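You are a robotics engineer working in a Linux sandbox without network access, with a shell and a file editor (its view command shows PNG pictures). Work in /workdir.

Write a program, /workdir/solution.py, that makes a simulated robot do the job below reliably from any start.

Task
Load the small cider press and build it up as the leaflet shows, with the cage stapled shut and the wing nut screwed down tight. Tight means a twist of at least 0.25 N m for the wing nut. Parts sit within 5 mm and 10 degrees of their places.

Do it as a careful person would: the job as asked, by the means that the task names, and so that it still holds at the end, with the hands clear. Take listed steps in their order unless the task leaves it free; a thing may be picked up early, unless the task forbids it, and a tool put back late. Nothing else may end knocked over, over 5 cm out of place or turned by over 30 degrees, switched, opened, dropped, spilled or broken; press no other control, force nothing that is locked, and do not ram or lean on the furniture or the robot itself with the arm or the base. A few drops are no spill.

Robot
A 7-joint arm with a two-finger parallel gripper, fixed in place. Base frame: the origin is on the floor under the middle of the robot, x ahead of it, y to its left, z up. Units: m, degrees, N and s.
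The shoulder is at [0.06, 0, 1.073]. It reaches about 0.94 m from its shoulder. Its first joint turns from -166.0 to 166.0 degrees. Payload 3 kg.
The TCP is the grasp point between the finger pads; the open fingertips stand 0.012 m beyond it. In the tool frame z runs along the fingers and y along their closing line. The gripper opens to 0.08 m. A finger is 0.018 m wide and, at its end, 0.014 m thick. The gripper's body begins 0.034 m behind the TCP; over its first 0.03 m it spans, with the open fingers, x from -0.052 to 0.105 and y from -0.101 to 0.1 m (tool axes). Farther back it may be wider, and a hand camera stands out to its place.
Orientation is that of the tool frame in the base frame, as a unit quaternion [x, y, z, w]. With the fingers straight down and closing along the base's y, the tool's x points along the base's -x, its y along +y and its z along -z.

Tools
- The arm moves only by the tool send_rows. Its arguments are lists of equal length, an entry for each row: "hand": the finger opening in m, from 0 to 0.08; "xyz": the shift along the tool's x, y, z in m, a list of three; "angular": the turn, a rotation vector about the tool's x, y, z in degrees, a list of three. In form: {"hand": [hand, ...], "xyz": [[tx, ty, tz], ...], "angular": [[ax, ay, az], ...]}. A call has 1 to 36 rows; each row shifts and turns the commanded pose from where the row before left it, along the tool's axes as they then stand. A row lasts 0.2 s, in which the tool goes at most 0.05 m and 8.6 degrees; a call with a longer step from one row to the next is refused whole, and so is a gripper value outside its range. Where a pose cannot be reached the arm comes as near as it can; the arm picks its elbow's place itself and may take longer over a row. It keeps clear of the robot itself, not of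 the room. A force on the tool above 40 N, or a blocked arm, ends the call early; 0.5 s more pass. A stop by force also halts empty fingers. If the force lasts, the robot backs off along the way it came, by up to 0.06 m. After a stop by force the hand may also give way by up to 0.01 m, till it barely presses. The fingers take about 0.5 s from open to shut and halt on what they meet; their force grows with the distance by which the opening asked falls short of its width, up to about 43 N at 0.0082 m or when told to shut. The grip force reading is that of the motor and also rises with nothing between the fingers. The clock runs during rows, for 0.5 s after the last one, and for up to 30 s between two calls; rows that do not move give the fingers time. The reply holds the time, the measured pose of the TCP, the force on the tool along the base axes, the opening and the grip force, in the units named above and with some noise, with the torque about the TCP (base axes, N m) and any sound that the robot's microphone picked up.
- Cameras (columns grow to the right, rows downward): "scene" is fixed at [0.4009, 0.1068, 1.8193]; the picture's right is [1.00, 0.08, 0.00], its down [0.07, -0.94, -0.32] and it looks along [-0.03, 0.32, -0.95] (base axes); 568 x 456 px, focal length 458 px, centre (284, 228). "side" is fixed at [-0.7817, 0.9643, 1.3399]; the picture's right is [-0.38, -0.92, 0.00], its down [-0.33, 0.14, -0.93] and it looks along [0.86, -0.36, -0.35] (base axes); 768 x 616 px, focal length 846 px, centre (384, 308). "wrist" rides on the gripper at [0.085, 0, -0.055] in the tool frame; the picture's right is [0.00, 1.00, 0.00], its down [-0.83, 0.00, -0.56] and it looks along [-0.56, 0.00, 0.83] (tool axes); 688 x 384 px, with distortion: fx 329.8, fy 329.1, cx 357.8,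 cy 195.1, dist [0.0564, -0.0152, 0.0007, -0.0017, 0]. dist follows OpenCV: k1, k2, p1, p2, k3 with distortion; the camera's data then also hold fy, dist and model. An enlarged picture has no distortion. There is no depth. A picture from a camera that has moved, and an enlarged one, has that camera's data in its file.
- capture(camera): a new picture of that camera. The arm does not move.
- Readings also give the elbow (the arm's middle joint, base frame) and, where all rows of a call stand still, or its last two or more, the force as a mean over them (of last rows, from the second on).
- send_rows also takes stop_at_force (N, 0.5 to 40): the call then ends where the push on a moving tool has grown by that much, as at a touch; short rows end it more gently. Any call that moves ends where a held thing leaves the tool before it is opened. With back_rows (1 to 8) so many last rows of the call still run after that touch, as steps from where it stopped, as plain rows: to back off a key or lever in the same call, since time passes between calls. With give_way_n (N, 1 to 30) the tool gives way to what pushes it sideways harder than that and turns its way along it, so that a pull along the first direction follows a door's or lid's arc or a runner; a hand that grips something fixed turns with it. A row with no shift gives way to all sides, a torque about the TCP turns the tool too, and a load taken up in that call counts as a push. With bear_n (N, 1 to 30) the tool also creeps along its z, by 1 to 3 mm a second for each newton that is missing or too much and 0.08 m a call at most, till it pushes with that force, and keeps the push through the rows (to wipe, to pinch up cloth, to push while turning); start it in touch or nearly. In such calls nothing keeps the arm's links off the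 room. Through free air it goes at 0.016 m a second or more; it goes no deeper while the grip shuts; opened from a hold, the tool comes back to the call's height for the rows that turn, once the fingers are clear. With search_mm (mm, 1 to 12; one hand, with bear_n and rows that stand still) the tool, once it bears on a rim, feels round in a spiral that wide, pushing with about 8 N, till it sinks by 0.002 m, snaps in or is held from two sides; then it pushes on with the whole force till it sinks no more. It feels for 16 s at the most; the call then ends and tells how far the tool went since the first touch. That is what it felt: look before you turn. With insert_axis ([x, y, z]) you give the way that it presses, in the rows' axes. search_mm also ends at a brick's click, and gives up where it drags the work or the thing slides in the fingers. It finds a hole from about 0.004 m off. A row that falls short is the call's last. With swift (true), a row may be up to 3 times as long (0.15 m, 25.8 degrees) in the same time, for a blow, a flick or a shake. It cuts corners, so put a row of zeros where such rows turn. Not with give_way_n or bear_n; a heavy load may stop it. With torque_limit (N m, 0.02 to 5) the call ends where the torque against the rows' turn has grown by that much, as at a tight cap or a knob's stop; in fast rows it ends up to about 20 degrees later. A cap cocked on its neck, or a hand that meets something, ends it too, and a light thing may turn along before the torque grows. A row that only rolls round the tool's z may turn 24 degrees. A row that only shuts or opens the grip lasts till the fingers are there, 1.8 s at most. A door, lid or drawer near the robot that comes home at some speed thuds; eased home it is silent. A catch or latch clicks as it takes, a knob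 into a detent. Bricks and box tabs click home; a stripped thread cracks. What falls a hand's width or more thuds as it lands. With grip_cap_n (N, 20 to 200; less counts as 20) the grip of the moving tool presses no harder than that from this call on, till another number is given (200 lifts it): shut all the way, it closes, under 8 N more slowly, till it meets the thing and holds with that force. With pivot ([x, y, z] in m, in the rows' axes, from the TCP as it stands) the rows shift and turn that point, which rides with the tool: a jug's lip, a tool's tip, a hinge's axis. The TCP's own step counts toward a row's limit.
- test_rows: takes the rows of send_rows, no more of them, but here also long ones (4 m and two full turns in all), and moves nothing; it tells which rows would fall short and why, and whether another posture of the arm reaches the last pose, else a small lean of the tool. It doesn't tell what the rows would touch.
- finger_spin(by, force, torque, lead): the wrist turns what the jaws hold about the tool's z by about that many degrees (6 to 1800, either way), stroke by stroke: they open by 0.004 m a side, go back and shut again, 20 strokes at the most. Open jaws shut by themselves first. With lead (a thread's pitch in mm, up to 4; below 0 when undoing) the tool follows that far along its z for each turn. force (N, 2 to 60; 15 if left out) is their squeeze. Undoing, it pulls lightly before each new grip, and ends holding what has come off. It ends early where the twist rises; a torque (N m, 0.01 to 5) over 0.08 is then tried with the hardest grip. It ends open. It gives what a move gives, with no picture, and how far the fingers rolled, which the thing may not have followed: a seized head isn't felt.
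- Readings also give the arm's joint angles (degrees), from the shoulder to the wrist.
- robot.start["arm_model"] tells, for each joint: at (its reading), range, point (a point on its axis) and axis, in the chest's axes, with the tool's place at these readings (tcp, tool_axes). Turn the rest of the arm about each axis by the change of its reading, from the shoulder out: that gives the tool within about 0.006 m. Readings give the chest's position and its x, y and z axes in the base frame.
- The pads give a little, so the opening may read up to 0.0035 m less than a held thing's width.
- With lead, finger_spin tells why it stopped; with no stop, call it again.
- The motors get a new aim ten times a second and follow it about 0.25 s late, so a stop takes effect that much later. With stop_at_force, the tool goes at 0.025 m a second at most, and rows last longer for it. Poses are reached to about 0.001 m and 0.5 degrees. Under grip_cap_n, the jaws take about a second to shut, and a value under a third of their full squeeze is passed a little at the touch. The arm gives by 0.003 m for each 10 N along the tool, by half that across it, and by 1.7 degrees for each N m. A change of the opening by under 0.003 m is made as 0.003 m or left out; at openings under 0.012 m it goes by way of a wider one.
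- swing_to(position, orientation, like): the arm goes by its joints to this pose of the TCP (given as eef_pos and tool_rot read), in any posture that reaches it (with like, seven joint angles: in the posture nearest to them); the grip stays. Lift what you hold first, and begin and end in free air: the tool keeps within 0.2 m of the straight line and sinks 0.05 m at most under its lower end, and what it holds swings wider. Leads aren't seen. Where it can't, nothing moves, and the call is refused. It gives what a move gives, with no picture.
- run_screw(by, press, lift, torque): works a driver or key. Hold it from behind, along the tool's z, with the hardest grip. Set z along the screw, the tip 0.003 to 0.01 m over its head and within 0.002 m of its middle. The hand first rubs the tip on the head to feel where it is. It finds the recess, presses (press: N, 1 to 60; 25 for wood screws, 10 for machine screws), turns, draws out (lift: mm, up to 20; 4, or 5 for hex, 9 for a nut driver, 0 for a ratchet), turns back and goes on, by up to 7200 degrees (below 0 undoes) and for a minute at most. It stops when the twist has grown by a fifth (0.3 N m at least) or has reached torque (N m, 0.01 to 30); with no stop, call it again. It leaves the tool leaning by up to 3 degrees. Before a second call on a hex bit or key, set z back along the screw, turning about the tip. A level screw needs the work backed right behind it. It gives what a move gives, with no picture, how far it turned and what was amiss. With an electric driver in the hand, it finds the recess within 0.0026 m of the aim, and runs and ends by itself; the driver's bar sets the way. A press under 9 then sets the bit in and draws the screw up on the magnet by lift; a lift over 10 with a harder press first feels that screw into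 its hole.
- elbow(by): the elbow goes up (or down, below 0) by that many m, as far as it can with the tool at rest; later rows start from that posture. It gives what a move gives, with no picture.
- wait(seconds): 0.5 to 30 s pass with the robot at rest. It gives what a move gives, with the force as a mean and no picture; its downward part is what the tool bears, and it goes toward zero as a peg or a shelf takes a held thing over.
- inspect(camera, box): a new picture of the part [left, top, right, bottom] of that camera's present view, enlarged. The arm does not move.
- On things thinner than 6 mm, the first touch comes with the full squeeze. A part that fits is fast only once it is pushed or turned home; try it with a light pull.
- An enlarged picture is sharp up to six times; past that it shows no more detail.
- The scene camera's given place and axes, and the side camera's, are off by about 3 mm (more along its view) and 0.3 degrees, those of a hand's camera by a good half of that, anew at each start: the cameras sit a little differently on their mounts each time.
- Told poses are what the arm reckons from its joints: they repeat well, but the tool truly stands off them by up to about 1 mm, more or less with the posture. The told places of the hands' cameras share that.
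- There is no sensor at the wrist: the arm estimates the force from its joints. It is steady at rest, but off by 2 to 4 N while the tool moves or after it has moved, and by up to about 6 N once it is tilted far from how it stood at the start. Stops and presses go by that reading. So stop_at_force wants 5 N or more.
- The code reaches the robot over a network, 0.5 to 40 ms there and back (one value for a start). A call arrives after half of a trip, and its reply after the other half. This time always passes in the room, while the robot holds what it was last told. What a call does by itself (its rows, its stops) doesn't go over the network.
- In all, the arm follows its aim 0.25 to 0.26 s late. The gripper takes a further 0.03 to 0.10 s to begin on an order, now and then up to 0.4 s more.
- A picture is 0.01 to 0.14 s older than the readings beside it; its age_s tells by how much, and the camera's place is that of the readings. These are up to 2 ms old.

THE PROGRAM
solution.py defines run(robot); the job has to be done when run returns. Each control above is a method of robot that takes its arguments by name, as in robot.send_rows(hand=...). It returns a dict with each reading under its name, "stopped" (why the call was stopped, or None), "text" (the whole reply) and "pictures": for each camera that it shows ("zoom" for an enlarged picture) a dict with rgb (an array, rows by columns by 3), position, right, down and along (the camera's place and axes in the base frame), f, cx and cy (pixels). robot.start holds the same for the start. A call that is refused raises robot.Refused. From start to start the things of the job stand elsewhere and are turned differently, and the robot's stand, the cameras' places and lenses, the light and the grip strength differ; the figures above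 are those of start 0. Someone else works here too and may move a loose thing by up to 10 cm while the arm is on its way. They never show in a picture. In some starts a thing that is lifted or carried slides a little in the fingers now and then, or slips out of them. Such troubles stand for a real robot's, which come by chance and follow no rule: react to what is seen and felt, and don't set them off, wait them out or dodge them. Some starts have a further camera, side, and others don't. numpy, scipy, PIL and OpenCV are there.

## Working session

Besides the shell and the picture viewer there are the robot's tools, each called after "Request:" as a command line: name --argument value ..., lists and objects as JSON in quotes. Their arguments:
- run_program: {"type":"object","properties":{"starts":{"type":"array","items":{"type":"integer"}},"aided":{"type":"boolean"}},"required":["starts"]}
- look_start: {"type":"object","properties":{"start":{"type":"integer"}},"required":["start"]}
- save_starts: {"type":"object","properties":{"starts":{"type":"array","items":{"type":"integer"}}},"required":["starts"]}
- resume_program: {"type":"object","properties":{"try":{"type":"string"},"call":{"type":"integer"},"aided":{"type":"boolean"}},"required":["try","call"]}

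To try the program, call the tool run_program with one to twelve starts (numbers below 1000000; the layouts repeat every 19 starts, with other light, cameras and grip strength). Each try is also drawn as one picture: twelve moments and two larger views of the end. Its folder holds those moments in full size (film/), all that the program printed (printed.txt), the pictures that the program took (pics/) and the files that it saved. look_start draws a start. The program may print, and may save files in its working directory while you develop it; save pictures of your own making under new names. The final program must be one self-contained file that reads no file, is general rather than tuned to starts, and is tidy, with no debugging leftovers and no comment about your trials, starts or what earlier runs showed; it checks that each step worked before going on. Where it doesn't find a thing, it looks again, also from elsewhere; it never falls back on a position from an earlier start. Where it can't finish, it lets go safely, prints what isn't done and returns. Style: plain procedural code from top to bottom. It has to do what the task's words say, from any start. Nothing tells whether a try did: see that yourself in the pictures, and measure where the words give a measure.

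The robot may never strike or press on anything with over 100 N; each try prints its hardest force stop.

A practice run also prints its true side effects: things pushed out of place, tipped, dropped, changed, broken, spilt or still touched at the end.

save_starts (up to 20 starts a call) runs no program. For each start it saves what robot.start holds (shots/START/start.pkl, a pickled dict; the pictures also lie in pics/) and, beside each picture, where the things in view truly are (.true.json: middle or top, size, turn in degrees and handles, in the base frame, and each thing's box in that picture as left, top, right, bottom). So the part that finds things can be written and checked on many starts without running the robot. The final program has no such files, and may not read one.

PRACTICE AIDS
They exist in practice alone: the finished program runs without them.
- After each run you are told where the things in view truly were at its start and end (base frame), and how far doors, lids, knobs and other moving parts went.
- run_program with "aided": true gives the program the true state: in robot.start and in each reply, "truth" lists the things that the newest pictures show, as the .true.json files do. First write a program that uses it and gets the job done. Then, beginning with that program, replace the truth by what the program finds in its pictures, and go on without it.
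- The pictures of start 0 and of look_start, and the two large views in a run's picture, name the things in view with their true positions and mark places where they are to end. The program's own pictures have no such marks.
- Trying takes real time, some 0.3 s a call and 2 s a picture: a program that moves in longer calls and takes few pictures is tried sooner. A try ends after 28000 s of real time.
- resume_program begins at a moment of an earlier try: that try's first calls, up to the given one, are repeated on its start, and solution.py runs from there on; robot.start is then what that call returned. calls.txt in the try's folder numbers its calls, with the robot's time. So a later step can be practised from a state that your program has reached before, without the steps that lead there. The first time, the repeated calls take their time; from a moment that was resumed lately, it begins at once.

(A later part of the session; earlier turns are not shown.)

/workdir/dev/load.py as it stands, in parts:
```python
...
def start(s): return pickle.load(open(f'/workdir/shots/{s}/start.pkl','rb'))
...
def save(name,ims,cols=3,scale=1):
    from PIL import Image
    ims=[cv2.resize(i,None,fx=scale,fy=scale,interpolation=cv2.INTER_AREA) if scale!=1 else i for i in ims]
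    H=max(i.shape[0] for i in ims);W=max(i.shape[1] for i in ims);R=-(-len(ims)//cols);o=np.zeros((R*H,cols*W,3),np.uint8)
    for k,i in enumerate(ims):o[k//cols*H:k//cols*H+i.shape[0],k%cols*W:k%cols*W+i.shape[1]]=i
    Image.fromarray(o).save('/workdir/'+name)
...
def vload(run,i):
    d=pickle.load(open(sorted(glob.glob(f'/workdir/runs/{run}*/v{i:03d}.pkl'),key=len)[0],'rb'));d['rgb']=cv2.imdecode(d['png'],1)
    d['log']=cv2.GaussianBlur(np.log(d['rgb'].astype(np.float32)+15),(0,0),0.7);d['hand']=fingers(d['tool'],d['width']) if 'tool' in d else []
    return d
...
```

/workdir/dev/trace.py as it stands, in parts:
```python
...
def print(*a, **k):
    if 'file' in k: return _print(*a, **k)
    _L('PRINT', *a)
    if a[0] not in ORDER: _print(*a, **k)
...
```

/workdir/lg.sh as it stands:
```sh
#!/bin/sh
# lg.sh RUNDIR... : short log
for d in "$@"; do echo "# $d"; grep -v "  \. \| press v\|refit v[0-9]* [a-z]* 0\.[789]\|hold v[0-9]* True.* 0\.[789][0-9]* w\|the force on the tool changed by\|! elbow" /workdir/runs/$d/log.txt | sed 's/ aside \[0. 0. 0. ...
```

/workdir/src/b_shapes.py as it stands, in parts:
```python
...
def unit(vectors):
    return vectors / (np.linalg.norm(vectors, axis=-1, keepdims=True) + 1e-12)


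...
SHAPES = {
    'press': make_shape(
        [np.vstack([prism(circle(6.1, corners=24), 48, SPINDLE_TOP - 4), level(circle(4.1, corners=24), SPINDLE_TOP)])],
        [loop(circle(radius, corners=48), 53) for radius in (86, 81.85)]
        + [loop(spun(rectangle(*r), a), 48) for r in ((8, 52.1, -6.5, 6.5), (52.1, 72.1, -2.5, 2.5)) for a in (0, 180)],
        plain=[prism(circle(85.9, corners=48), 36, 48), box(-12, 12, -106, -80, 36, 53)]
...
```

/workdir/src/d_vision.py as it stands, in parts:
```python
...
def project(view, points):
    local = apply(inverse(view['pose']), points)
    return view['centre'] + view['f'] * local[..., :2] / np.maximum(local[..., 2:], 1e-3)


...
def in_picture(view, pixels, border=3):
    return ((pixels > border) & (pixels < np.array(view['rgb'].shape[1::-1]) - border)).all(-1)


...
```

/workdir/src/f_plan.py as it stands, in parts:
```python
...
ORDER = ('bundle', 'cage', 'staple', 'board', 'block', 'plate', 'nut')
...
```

```bash
cd /workdir; W=125 ./lg.sh 027_start19 | grep -v "nut gap"; W=125 ./lg.sh 027_start29 | tail -22;  W=125 ./lg.sh 027_start21 027_start25 027_start26 027_start28 | grep -v "nut gap\|down -\?[01]\.\| True \[\|== pick" 
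```

```text
# 027_start19
29 survey ['pr', 'le', 'pl', 'bu', 'bu', 'ho', 'bo', 'bo', 'ca', 'ca', 'bl', 'bl', 'nu', 'st', 'st'] mount [ 0.2 -0.1  1.5] [
29 == pick bundle [0.225, 0.495, 0.771] at [19. 30. 56.] lean 17 cost 1.6
44 bundle down 0.3
48 bundle True [0.3 1.4 0. ] 0.3
48 == pick bundle [0.571, 0.146, 0.771] at [-19.  30.  56.] lean 17 cost 1.8
65 bundle down 0.2
69 bundle True [-0.   2.2  0. ] -0.2
69 == pick cage [0.271, 0.799, 0.786] at [ 0. 61. 86.] lean 45 cost 1.5
85 cage down -0.2
90 cage True [-0.1  1.4  0. ] 0.1
90 == pick cage [0.497, 0.56, 0.786] at [ 0. 61. 86.] lean 0 cost 0.0
102 == bench [0.44 0.37]
111 cage down 0.2
115 == pick cage [0.418, 0.351, 0.786] at [ 0. 61. 86.] lean 45 cost 2.6
131 cage down -0.1
136 cage True [ 0.5  0.8 -0. ] -0.3
136 == pick staple [0.04, 0.724, 0.768] at [ 0.  0. 16.] lean 0 cost 0.1
154 staple down 1.5
158 staple True [-0.8  0.4  0. ] -1.6
158 == pick staple [0.054, 0.778, 0.768] at [ 0.  0. 16.] lean 9 cost 0.6
174 staple down 1.5
178 staple True [-0.4  0.2  0. ] -1.5
178 == pick board [0.5, 0.422, 0.758] at [-19.  25.  32.] lean 17 cost 1.7
193 board down -0.1
197 board True [-0.9  0.7 -0. ] -0.0
197 == pick board [0.25, 0.624, 0.758] at [ 0. 25. 32.] lean 38 skew (-20, 0) cost 3.7
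208 == bench [0.46 0.4 ]
215 board down -0.0
219 == pick board [0.489, 0.385, 0.758] at [-19.  25.  32.] lean 24 cost 2.7
238 board down -1.5
242 board True [0.5 0.2 0. ] -0.4
242 == pick block [0.465, 0.233, 0.75] at [  0. -30.  20.] lean 9 cost 1.0
248 == pick block [0.463, 0.234, 0.75] at [  0. -30.  20.] lean 9 cost 1.0
259   ! send_rows {} ['stopped in row 4: the held thing left the tool']
259 travel failed [ 33.9  20.6   2.6 127.8   1.1  40.9  10.1] [ 112.7 -244.   101. ] [-3.8 -1.8 19.7]
260 == look round ['block']
264 refit v59 block 0 [-0.  0.  0.] [0. 0. 0.]
264 refit v59 block 0 [ 0. -0.  0.] [-0. -0.  0.]
264 found v59 []
266 found v60 [('block', [0.492, 0.25, 0.75], 120, None)]
266 == pick block [0.143, 0.686, 0.75] at [ 0. 38. 20.] lean 0 cost 0.9
284 block down -0.2
288 block True [ 0.6 -0.3  0. ] 0.5
288 == pick block [0.492, 0.25, 0.75] at [  0. -38.  20.] lean 0 cost 1.2
304 block down 0.4
308 refit v70 block 0.69 [-0.1 -1.4  0. ] [-0.   0.  -0.1]
308 block True [-0.8 -1.4  0. ] 0.6
308 == pick plate [0.649, 0.434, 0.751] at [ 0.  0. 22.] lean 0 cost 0.0
326 plate down -0.3
330 plate True [0.  0.3 0. ] -0.5
330 == pick nut [0.602, 0.273, 0.755] at [ 0.  0. 16.] lean 0 cost 0.0
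348 nut down 0.3
348 == screw
432   ! send_rows {'torque_limit': 0.45} ['stopped in row 29: the torque grew by the amount asked']
441 tighten True 0.15
445 The press is built up and the wing nut is tight.
447 end 709.5
237 refit v55 staple 0 [ 0. -0.  0.] [ 0. -0. -0.]
237 refit v55 staple 0 [0. 0. 0.] [-0.  0. -0.]
237 found v55 []
239 refit v56 staple 0 [0. 0. 0.] [ 0. -0. -0.]
239 refit v56 staple 0 [ 0. -0.  0.] [ 0. -0. -0.]
239 refit v56 staple 0 [0. 0. 0.] [-0.  0. -0.]
239 found v56 []
243 refit v57 staple 0 [0. 0. 0.] [ 0. -0. -0.]
243 refit v57 staple 0 [ 0. -0.  0.] [ 0. -0. -0.]
243 refit v57 staple 0 [0. 0. 0.] [-0.  0. -0.]
243 found v57 []
245 refit v58 staple 0 [0. 0. 0.] [ 0. -0. -0.]
245 refit v58 staple 0.49 [-2.8 13.1  0. ] [-0.  -0.   1.2]
245 refit v58 staple 0 [0. 0. 0.] [-0.  0. -0.]
245 found v58 []
247 refit v59 staple 0 [0. 0. 0.] [ 0. -0. -0.]
247 refit v59 staple 0 [ 0. -0.  0.] [ 0. -0. -0.]
247 refit v59 staple 0 [0. 0. 0.] [-0.  0. -0.]
247 found v59 []
247 Not done: not found: staple. Still to be fitted: staple, board, block, plate, nut.
249   ! send_rows {} ['out of reach, approached as far as the arm can: row 4 (row 4: the arm is stretched; short by 0.01 m an
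249 end 349.0
# 027_start21
23 survey ['pr', 'le', 'pl', 'bu', 'bu', 'ho', 'bo', 'bo', 'ca', 'ca', 'bl', 'bl', 'nu', 'st', 'st'] mount [ 0.1  0.2 -4.1] [
94 refit v21 cage 0 [-0.  0. -0.] [-0. -0. -0.]
107 == bench [ 0.42 -0.6 ]
305 == screw
384   ! send_rows {'torque_limit': 0.45} ['stopped in row 31: the torque grew by the amount asked']
387 tighten True -0.08
391 The press is built up and the wing nut is tight.
393 end 650.2
# 027_start25
28 survey ['pr', 'le', 'pl', 'bu', 'ho', 'bo', 'bo', 'ca', 'ca', 'bl', 'bl', 'nu', 'bu', 'st', 'st'] mount [-1.3  1.5  5.1] [
69 bundle False [0.8 3.8 0. ] -0.1
241 refit v55 block 0.57 [ 0.3 -0.9 -0. ] [ 0.  0. -0.]
243 refit v56 block 0.64 [-0.   0.2 -0. ] [0. 0. 0.]
247 == bench [0.17 0.6 ]
303 refit v69 plate 0.69 [ 0.6 -0.6  0. ] [-0. -0. -3.]
322 == screw
405   ! send_rows {'torque_limit': 0.45} ['stopped in row 5: the torque grew by the amount asked']
410 tighten True 0.05
414 The press is built up and the wing nut is tight.
416 end 660.9
# 027_start26
29 survey ['pr', 'le', 'pl', 'bu', 'bu', 'ho', 'bo', 'bo', 'ca', 'ca', 'bl', 'bl', 'nu', 'st', 'st'] mount [-0.8 -0.8 -0.3] [
188 == bench [0.53 0.27]
277 refit v62 plate 0 [0. 0. 0.] [ 0.  0. -0.]
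308 == bench [0.56 0.28]
336 == screw
415   ! send_rows {'torque_limit': 0.45} ['stopped in row 11: the torque grew by the amount asked']
420 tighten True 0.01
424 The press is built up and the wing nut is tight.
426 end 649.4
# 027_start28
25 survey ['pr', 'le', 'pl', 'bu', 'bu', 'ho', 'bo', 'bo', 'ca', 'ca', 'bl', 'nu', 'bl', 'st', 'st'] mount [-0.3 -0.7 -1.7] [
103 == bench [ 0.63 -0.15]
176 staple down 2.0
213 == bench [0.6  0.31]
282 == bench [0.59 0.25]
353 == screw
427   ! send_rows {'torque_limit': 0.45} ['stopped in row 9: the torque grew by the amount asked']
432 tighten True 0.07
436 The press is built up and the wing nut is tight.
438 end 672.0
```

```bash
cd /workdir
grep "^\[29[0-9] " runs/027_start19/log.txt | grep -i "hold\|w 0.01\|w 0.02" | cut -c1-140 | head -5; grep -B3 "left the tool" runs/027_start29/log.txt runs/027_start19/log.txt | cut -c1-200; grep -A3 "left the tool" runs/027_start29/log.txt | cut -c1-200; grep "found v" runs/027_start29/log.txt | head -4
cat > dev/t19.py <<'E'
exec(open('/workdir/dev/load.py').read())
rng=np.random.default_rng(0)
for kind in ORDER:
    sh=SHAPES[kind];P=rng.uniform(sh['low'],sh['high'],(200000,3));H=P@sh['planes'][:,:3].T+sh['planes'][:,3]
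    ins=np.maximum.reduceat(H,sh['first'],axis=1).min(1)<0
    if kind in('nut','plate'): ins&=np.hypot(P[:,0],P[:,1])>.0063
    com=P[ins].mean(0);C=sh['corners']-com;hull=ConvexHull(C);N=hull.equations[:,:3];h=-hull.equations[:,3]
    D=unit(rng.normal(size=(1500,3)))
    for st in np.r_[np.full(150,.02),np.full(150,.005),np.full(60,.001)]:
        c=C[(D@C.T).argmax(1)];D=unit(D-st*unit(c-(c*D).sum(1,keepdims=True)*D))
    D[:,0]=abs(D[:,0])
    if kind in('nut','staple','block'): D[:,1]=abs(D[:,1])
    if kind=='plate': D=np.c_[np.hypot(D[:,0],D[:,1]),0*D[:,0],D[:,2]]
    out=[]
    while len(D):
        n=(D@D.T>.985);i=n.sum(1).argmax();d=unit(D[n[i]].mean(0));out.append(f"{np.round(d,2)} {n[i].sum()/15:.0f}% h{(C@d).max()*1000:.0f}");D=D[~n[i]]
    print(kind,(com*1000).round(1),'|',' | '.join(o for o in out[:9]))
E
python3 dev/t19.py; python3 - <<'E'
exec(open('/workdir/dev/load.py').read())
ims=[]
for run,i,p in (('023_start8',92,(.707,-.101,.753)),('027_start19',60,(.492,.25,.75))):
    v=vload(run,i);x,y=project(v,np.array(p)).astype(int);ims.append(cv2.resize(v['rgb'][max(0,y-80):y+80,max(0,x-100):x+100],None,fx=3,fy=3,interpolation=cv2.INTER_CUBIC))
for i in range(36,60):
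    v=vload('027_start29',i);px=project(v,np.array((.197,.506,.745)))
    if v['camera']=='wrist' and in_picture(v,px,40) and len(ims)<3:
        x,y=px.astype(int);ims.append(cv2.resize(v['rgb'][max(0,y-80):y+80,max(0,x-100):x+100],None,fx=3,fy=3,interpolation=cv2.INTER_CUBIC));print(i)
save('a.png',ims,3);print('ok')
E
```

```text
[296 538s]   . 1 rows err [ 0.  -0.3 -0.6] 0.3 z 18.9 F [2.01 0.76 1.43] M [-0.01  0.17  0.24] w 0.0192 q [ 30  32   0 128   0  20   1]
[297 540s]   . 7 rows err [-0.1 -0.5 -0.4] 0.3 z 52.1 F [ 0.4 -0.1 -2.4] M [-0.02 -0.02  0.1 ] w 0.0192 q [ 30  27   0 129   0  24   1]
[298 540s] hold v68 True [-0.  -0.1 -0. ] [0.7 1.8 0.4] 0.94 w 0.0192
[299 546s]   . 26 rows err [-0.4  0.4 -0.8] 0.3 z 172.1 F [1.8 0.3 0. ] M [-0.03  0.2   0.17] w 0.0192 q [52 32 12 98 -8 49 22]
runs/027_start29/log.txt-[167 269s]   . 1 rows err [-0.  -0.3  0.4] 0.4 z 42.4 F [-1.16  1.06  0.11] M [-0.13 -0.19  0.02] w 0.0279 q [ 77  36   2 114  -1  30 -32]
runs/027_start29/log.txt-[168 271s]   . 7 rows err [ 0.6 -0.8  0.1] 0.5 z 75.1 F [-1.6  1.2 -0.9] M [-0.11 -0.23 -0.03] w 0.0279 q [ 77  32   2 115  -2  33 -32]
runs/027_start29/log.txt-[169 272s] hold v35 True [-0.2  0.  -0.3] [-0.3  1.8  0.1] 0.84 w 0.0279
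runs/027_start29/log.txt:[170 273s]   ! send_rows {} ['stopped in row 4: the held thing left the tool']
--
runs/027_start19/log.txt-[256 482s]   . 1 rows err [-0.1 -0.5 -0.3] 0.4 z 19.2 F [ 1.18  0.49 -0.06] M [-0.05  0.1   0.14] w 0.0172 q [ 30  30   0 130   2  30   7]
runs/027_start19/log.txt-[257 484s]   . 7 rows err [-0.7 -0.2 -0.8] 0.2 z 51.7 F [ 0.8  0.4 -2.8] M [-0.08  0.06  0.1 ] w 0.0172 q [ 30  25   0 131   2  33   7]
runs/027_start19/log.txt-[258 485s] hold v58 True [0.2 0.2 0.2] [-0.2 -2.1  0.4] 0.95 w 0.0172
runs/027_start19/log.txt:[259 487s]   ! send_rows {} ['stopped in row 4: the held thing left the tool']
[170 273s]   ! send_rows {} ['stopped in row 4: the held thing left the tool']
[170 273s]   . 23 rows err [-339.3  158.3  -67. ] 21.5 z 108.1 F [-1.6  1.5 -0.4] M [-0.19 -0.24  0.13] w 0.0 q [ 70  26   1 119   0  35 -44]
[170 273s] travel failed [ 70.5  26.1   1.3 118.8  -0.3  34.7 -44. ] [-354.   114.4   79.1] [ 0.3  1.5 21.4]
[171 274s]   . 1 rows err [-0.1  0.1  0.2] 0.1 z 108.3 F [-1.59  2.    0.24] M [-0.24 -0.22  0.13] w 0.03 q [ 70  26   1 119   0  35 -44]
[175 281s] found v36 [('holder', [0.2, 0.605, 0.753], 111, None)]
[177 283s] found v37 []
[179 285s] found v38 []
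[181 287s] found v39 []
bundle [ 0.  27.3 31.1] | [0.09 1.   0.  ] 39% h27 | [ 0. -1. -0.] 32% h19 | [ 0.   -0.02 -1.  ] 14% h31 | [ 0.   -0.01  1.  ] 13% h31 | [ 0.   -0.63  0.77] 0% h34 | [ 0.   -0.86 -0.52] 0% h30 | [ 0.   -0.96  0.27] 0% h26 | [ 0.   -0.36  0.93] 0% h34 | [ 0.   -0.72 -0.69] 0% h33
cage [ 0.1 39.4 46.9] | [ 0.04  1.   -0.  ] 48% h25 | [ 0.   -1.   -0.02] 25% h36 | [ 0. -0.  1.] 15% h45 | [ 0. -0. -1.] 11% h47 | [ 0.   -0.96 -0.28] 0% h47 | [ 0.   -0.56 -0.83] 0% h59 | [ 0.   -0.98  0.18] 0% h43 | [0.6 0.8 0. ] 0% h33 | [ 0.   -0.76 -0.65] 0% h57
staple [ 0. -0. 10.] | [ 1.  0. -0.] 87% h5 | [ 0.  1. -0.] 8% h14 | [0.01 0.   1.  ] 4% h14 | [ 0.81  0.59 -0.  ] 0% h11 | [ 0.  0. -1.] 0% h31 | [0.93 0.   0.36] 0% h9 | [0.8 0.  0.6] 0% h11 | [0.4  0.   0.91] 0% h14 | [ 0.93  0.37 -0.  ] 0% h9
board [-0.1 26.4 11.7] | [0.   0.73 0.68] 35% h21 | [ 0.   -0.01 -1.  ] 28% h12 | [ 0.   -0.92  0.4 ] 18% h18 | [ 0. -0.  1.] 9% h25 | [ 0.   -1.   -0.01] 7% h20 | [ 0.   -0.56 -0.83] 1% h21 | [ 0.   -0.41  0.91] 0% h26 | [ 0.   -0.9  -0.45] 0% h23 | [0.   0.46 0.89] 0% h25
block [-0. -0. 10.] | [ 1.    0.   -0.02] 38% h9 | [ 0.03  0.   -1.  ] 19% h10 | [0.03 0.   1.  ] 19% h10 | [ 0.77  0.   -0.63] 4% h13 | [0.55 0.   0.83] 4% h13 | [0.92 0.   0.39] 3% h12 | [ 0.45  0.   -0.89] 3% h13 | [0. 1. 0.] 2% h48 | [0.77 0.   0.64] 2% h13
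plate [-0.1  0.   6.6] | [0. 0. 1.] 48% h14 | [ 0.  0. -1.] 39% h7 | [1. 0. 0.] 14% h28
nut [-0.  -0.  13.5] | [0.29 0.96 0.  ] 49% h13 | [0.   0.67 0.74] 21% h14 | [ 0.  0. -1.] 20% h14 | [ 0.1  1.  -0. ] 7% h13 | [0.   0.03 1.  ] 2% h16 | [ 1.  0. -0.] 0% h29 | [0.   0.37 0.93] 0% h16
36
ok
```

View /workdir/a.png

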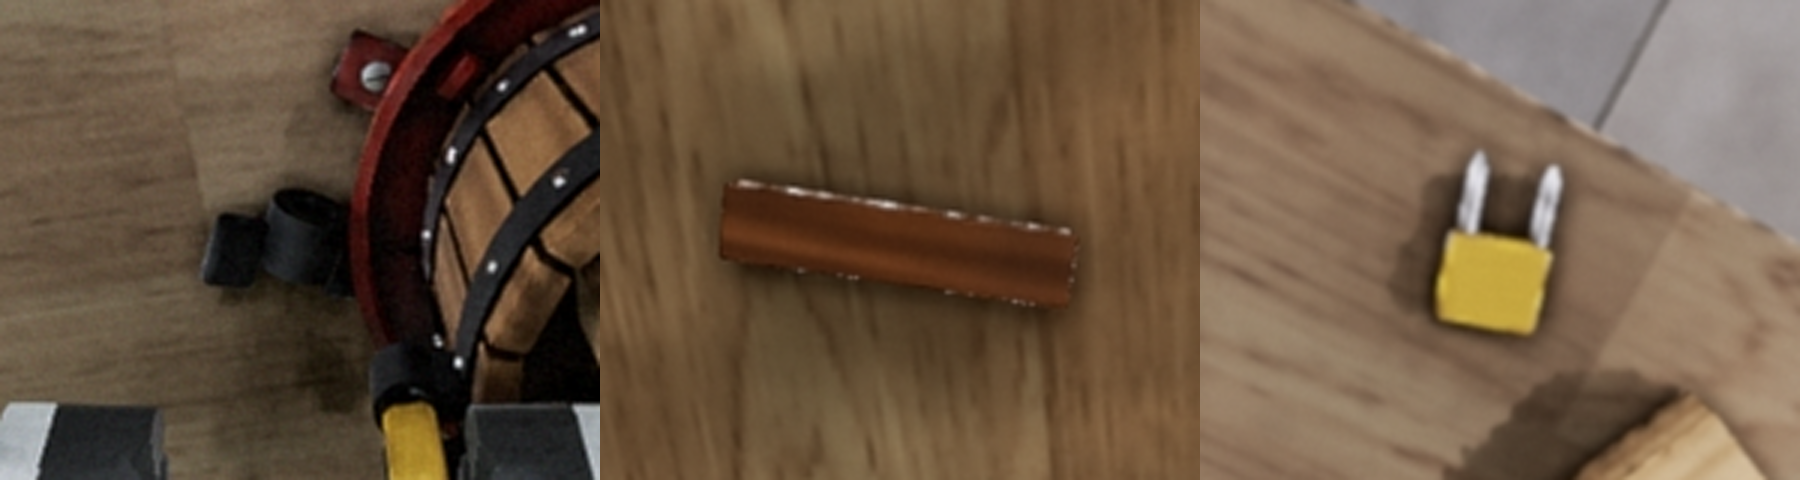

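```bash
cd /workdir && for d in runs/02[237]_*; do echo -n "$d: "; awk '/== pick/{k=substr($5,1,2); n=1} /hold v/&&n{printf "%s%.1f ", k, $NF*1000; n=0}' $d/log.txt; echo; done; python3 -c "
import pickle;s=pickle.load(open('shots/0/start.pkl','rb'));print(s['arm_model']['range'])"
```

```text
runs/022_start1: bu45.5 bu45.7 bu45.5 ca10.0 ca10.0 st28.0 st28.0 bo13.5 bo13.5 bl17.5 bl17.5 bl17.5 bl17.5 pl28.3 nu25.7 
runs/022_start2: bu45.5 bu45.6 ca9.8 ca9.8 st28.0 st28.0 
runs/022_start3: bu45.5 bu45.5 ca9.7 ca9.8 st28.0 st28.0 st28.0 st28.0 st27.0 st28.0 st28.1 st27.6 st27.5 
runs/022_start4: bu45.4 bu45.7 ca9.7 ca9.7 st28.1 st28.1 bo13.3 bo13.3 
runs/023_start11: bu45.6 bu45.3 ca9.6 ca9.0 ca9.6 st27.9 st9.9 bo13.3 bo13.9 bo13.3 bl17.4 bl17.4 pl28.2 nu25.7 
runs/023_start5: bu45.6 bu45.6 ca9.9 ca9.9 ca8.8 ca9.9 st27.9 st27.9 bo13.6 bo13.6 bo13.6 bl17.3 bl17.3 pl28.2 nu25.8 
runs/023_start6: bu45.5 bu45.5 ca9.6 ca10.0 st28.1 st28.1 bo13.3 bo13.3 bl17.4 bl18.1 
runs/023_start7: bu45.5 bu45.5 ca10.0 ca10.0 st28.1 st28.1 bo13.3 bo13.3 bl17.4 bl17.4 pl28.1 
runs/023_start8: bu45.6 bu45.6 ca9.9 ca9.7 ca9.9 st28.1 st28.1 bo13.4 bo13.4 bo13.4 bl17.3 bl17.5 bl17.2 pl28.1 nu25.7 
runs/023_start9: bu45.6 
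runs/027_start19: bu45.6 bu45.6 ca9.6 ca9.0 ca9.6 st28.0 st28.0 bo13.2 bo14.0 bo13.2 bl17.2 bl17.2 bl19.2 pl27.8 nu25.6 
runs/027_start21: bu45.6 bu45.6 ca9.8 ca9.0 ca9.8 st28.0 st28.0 bo13.4 bo13.4 bl17.4 bl17.4 pl28.0 nu25.8 
runs/027_start25: bu45.5 bu45.5 bu45.5 ca9.9 ca9.6 st28.1 st28.1 bo13.3 bo13.3 bl17.2 bl16.6 bl17.2 pl27.3 nu25.5 
runs/027_start26: bu45.6 bu45.6 ca10.1 ca9.7 st28.1 st28.1 bo13.7 bo14.0 bo13.7 bl17.5 bl17.5 pl28.1 nu58.1 nu25.7 
runs/027_start28: bu45.6 bu45.6 ca9.8 ca9.0 ca9.8 st28.0 st28.0 bo13.4 bo13.4 bo13.4 bl17.2 bl18.0 bl17.4 pl27.8 nu25.6 
runs/027_start29: bu45.6 bu45.6 ca9.7 ca9.5 st27.9 st27.9 
[[-164.0, 164.0], [-99.0, 99.0], [-164.0, 164.0], [6.0, 174.0], [-164.0, 164.0], [-33.0, 179.0], [-209.0, 119.0]]
```

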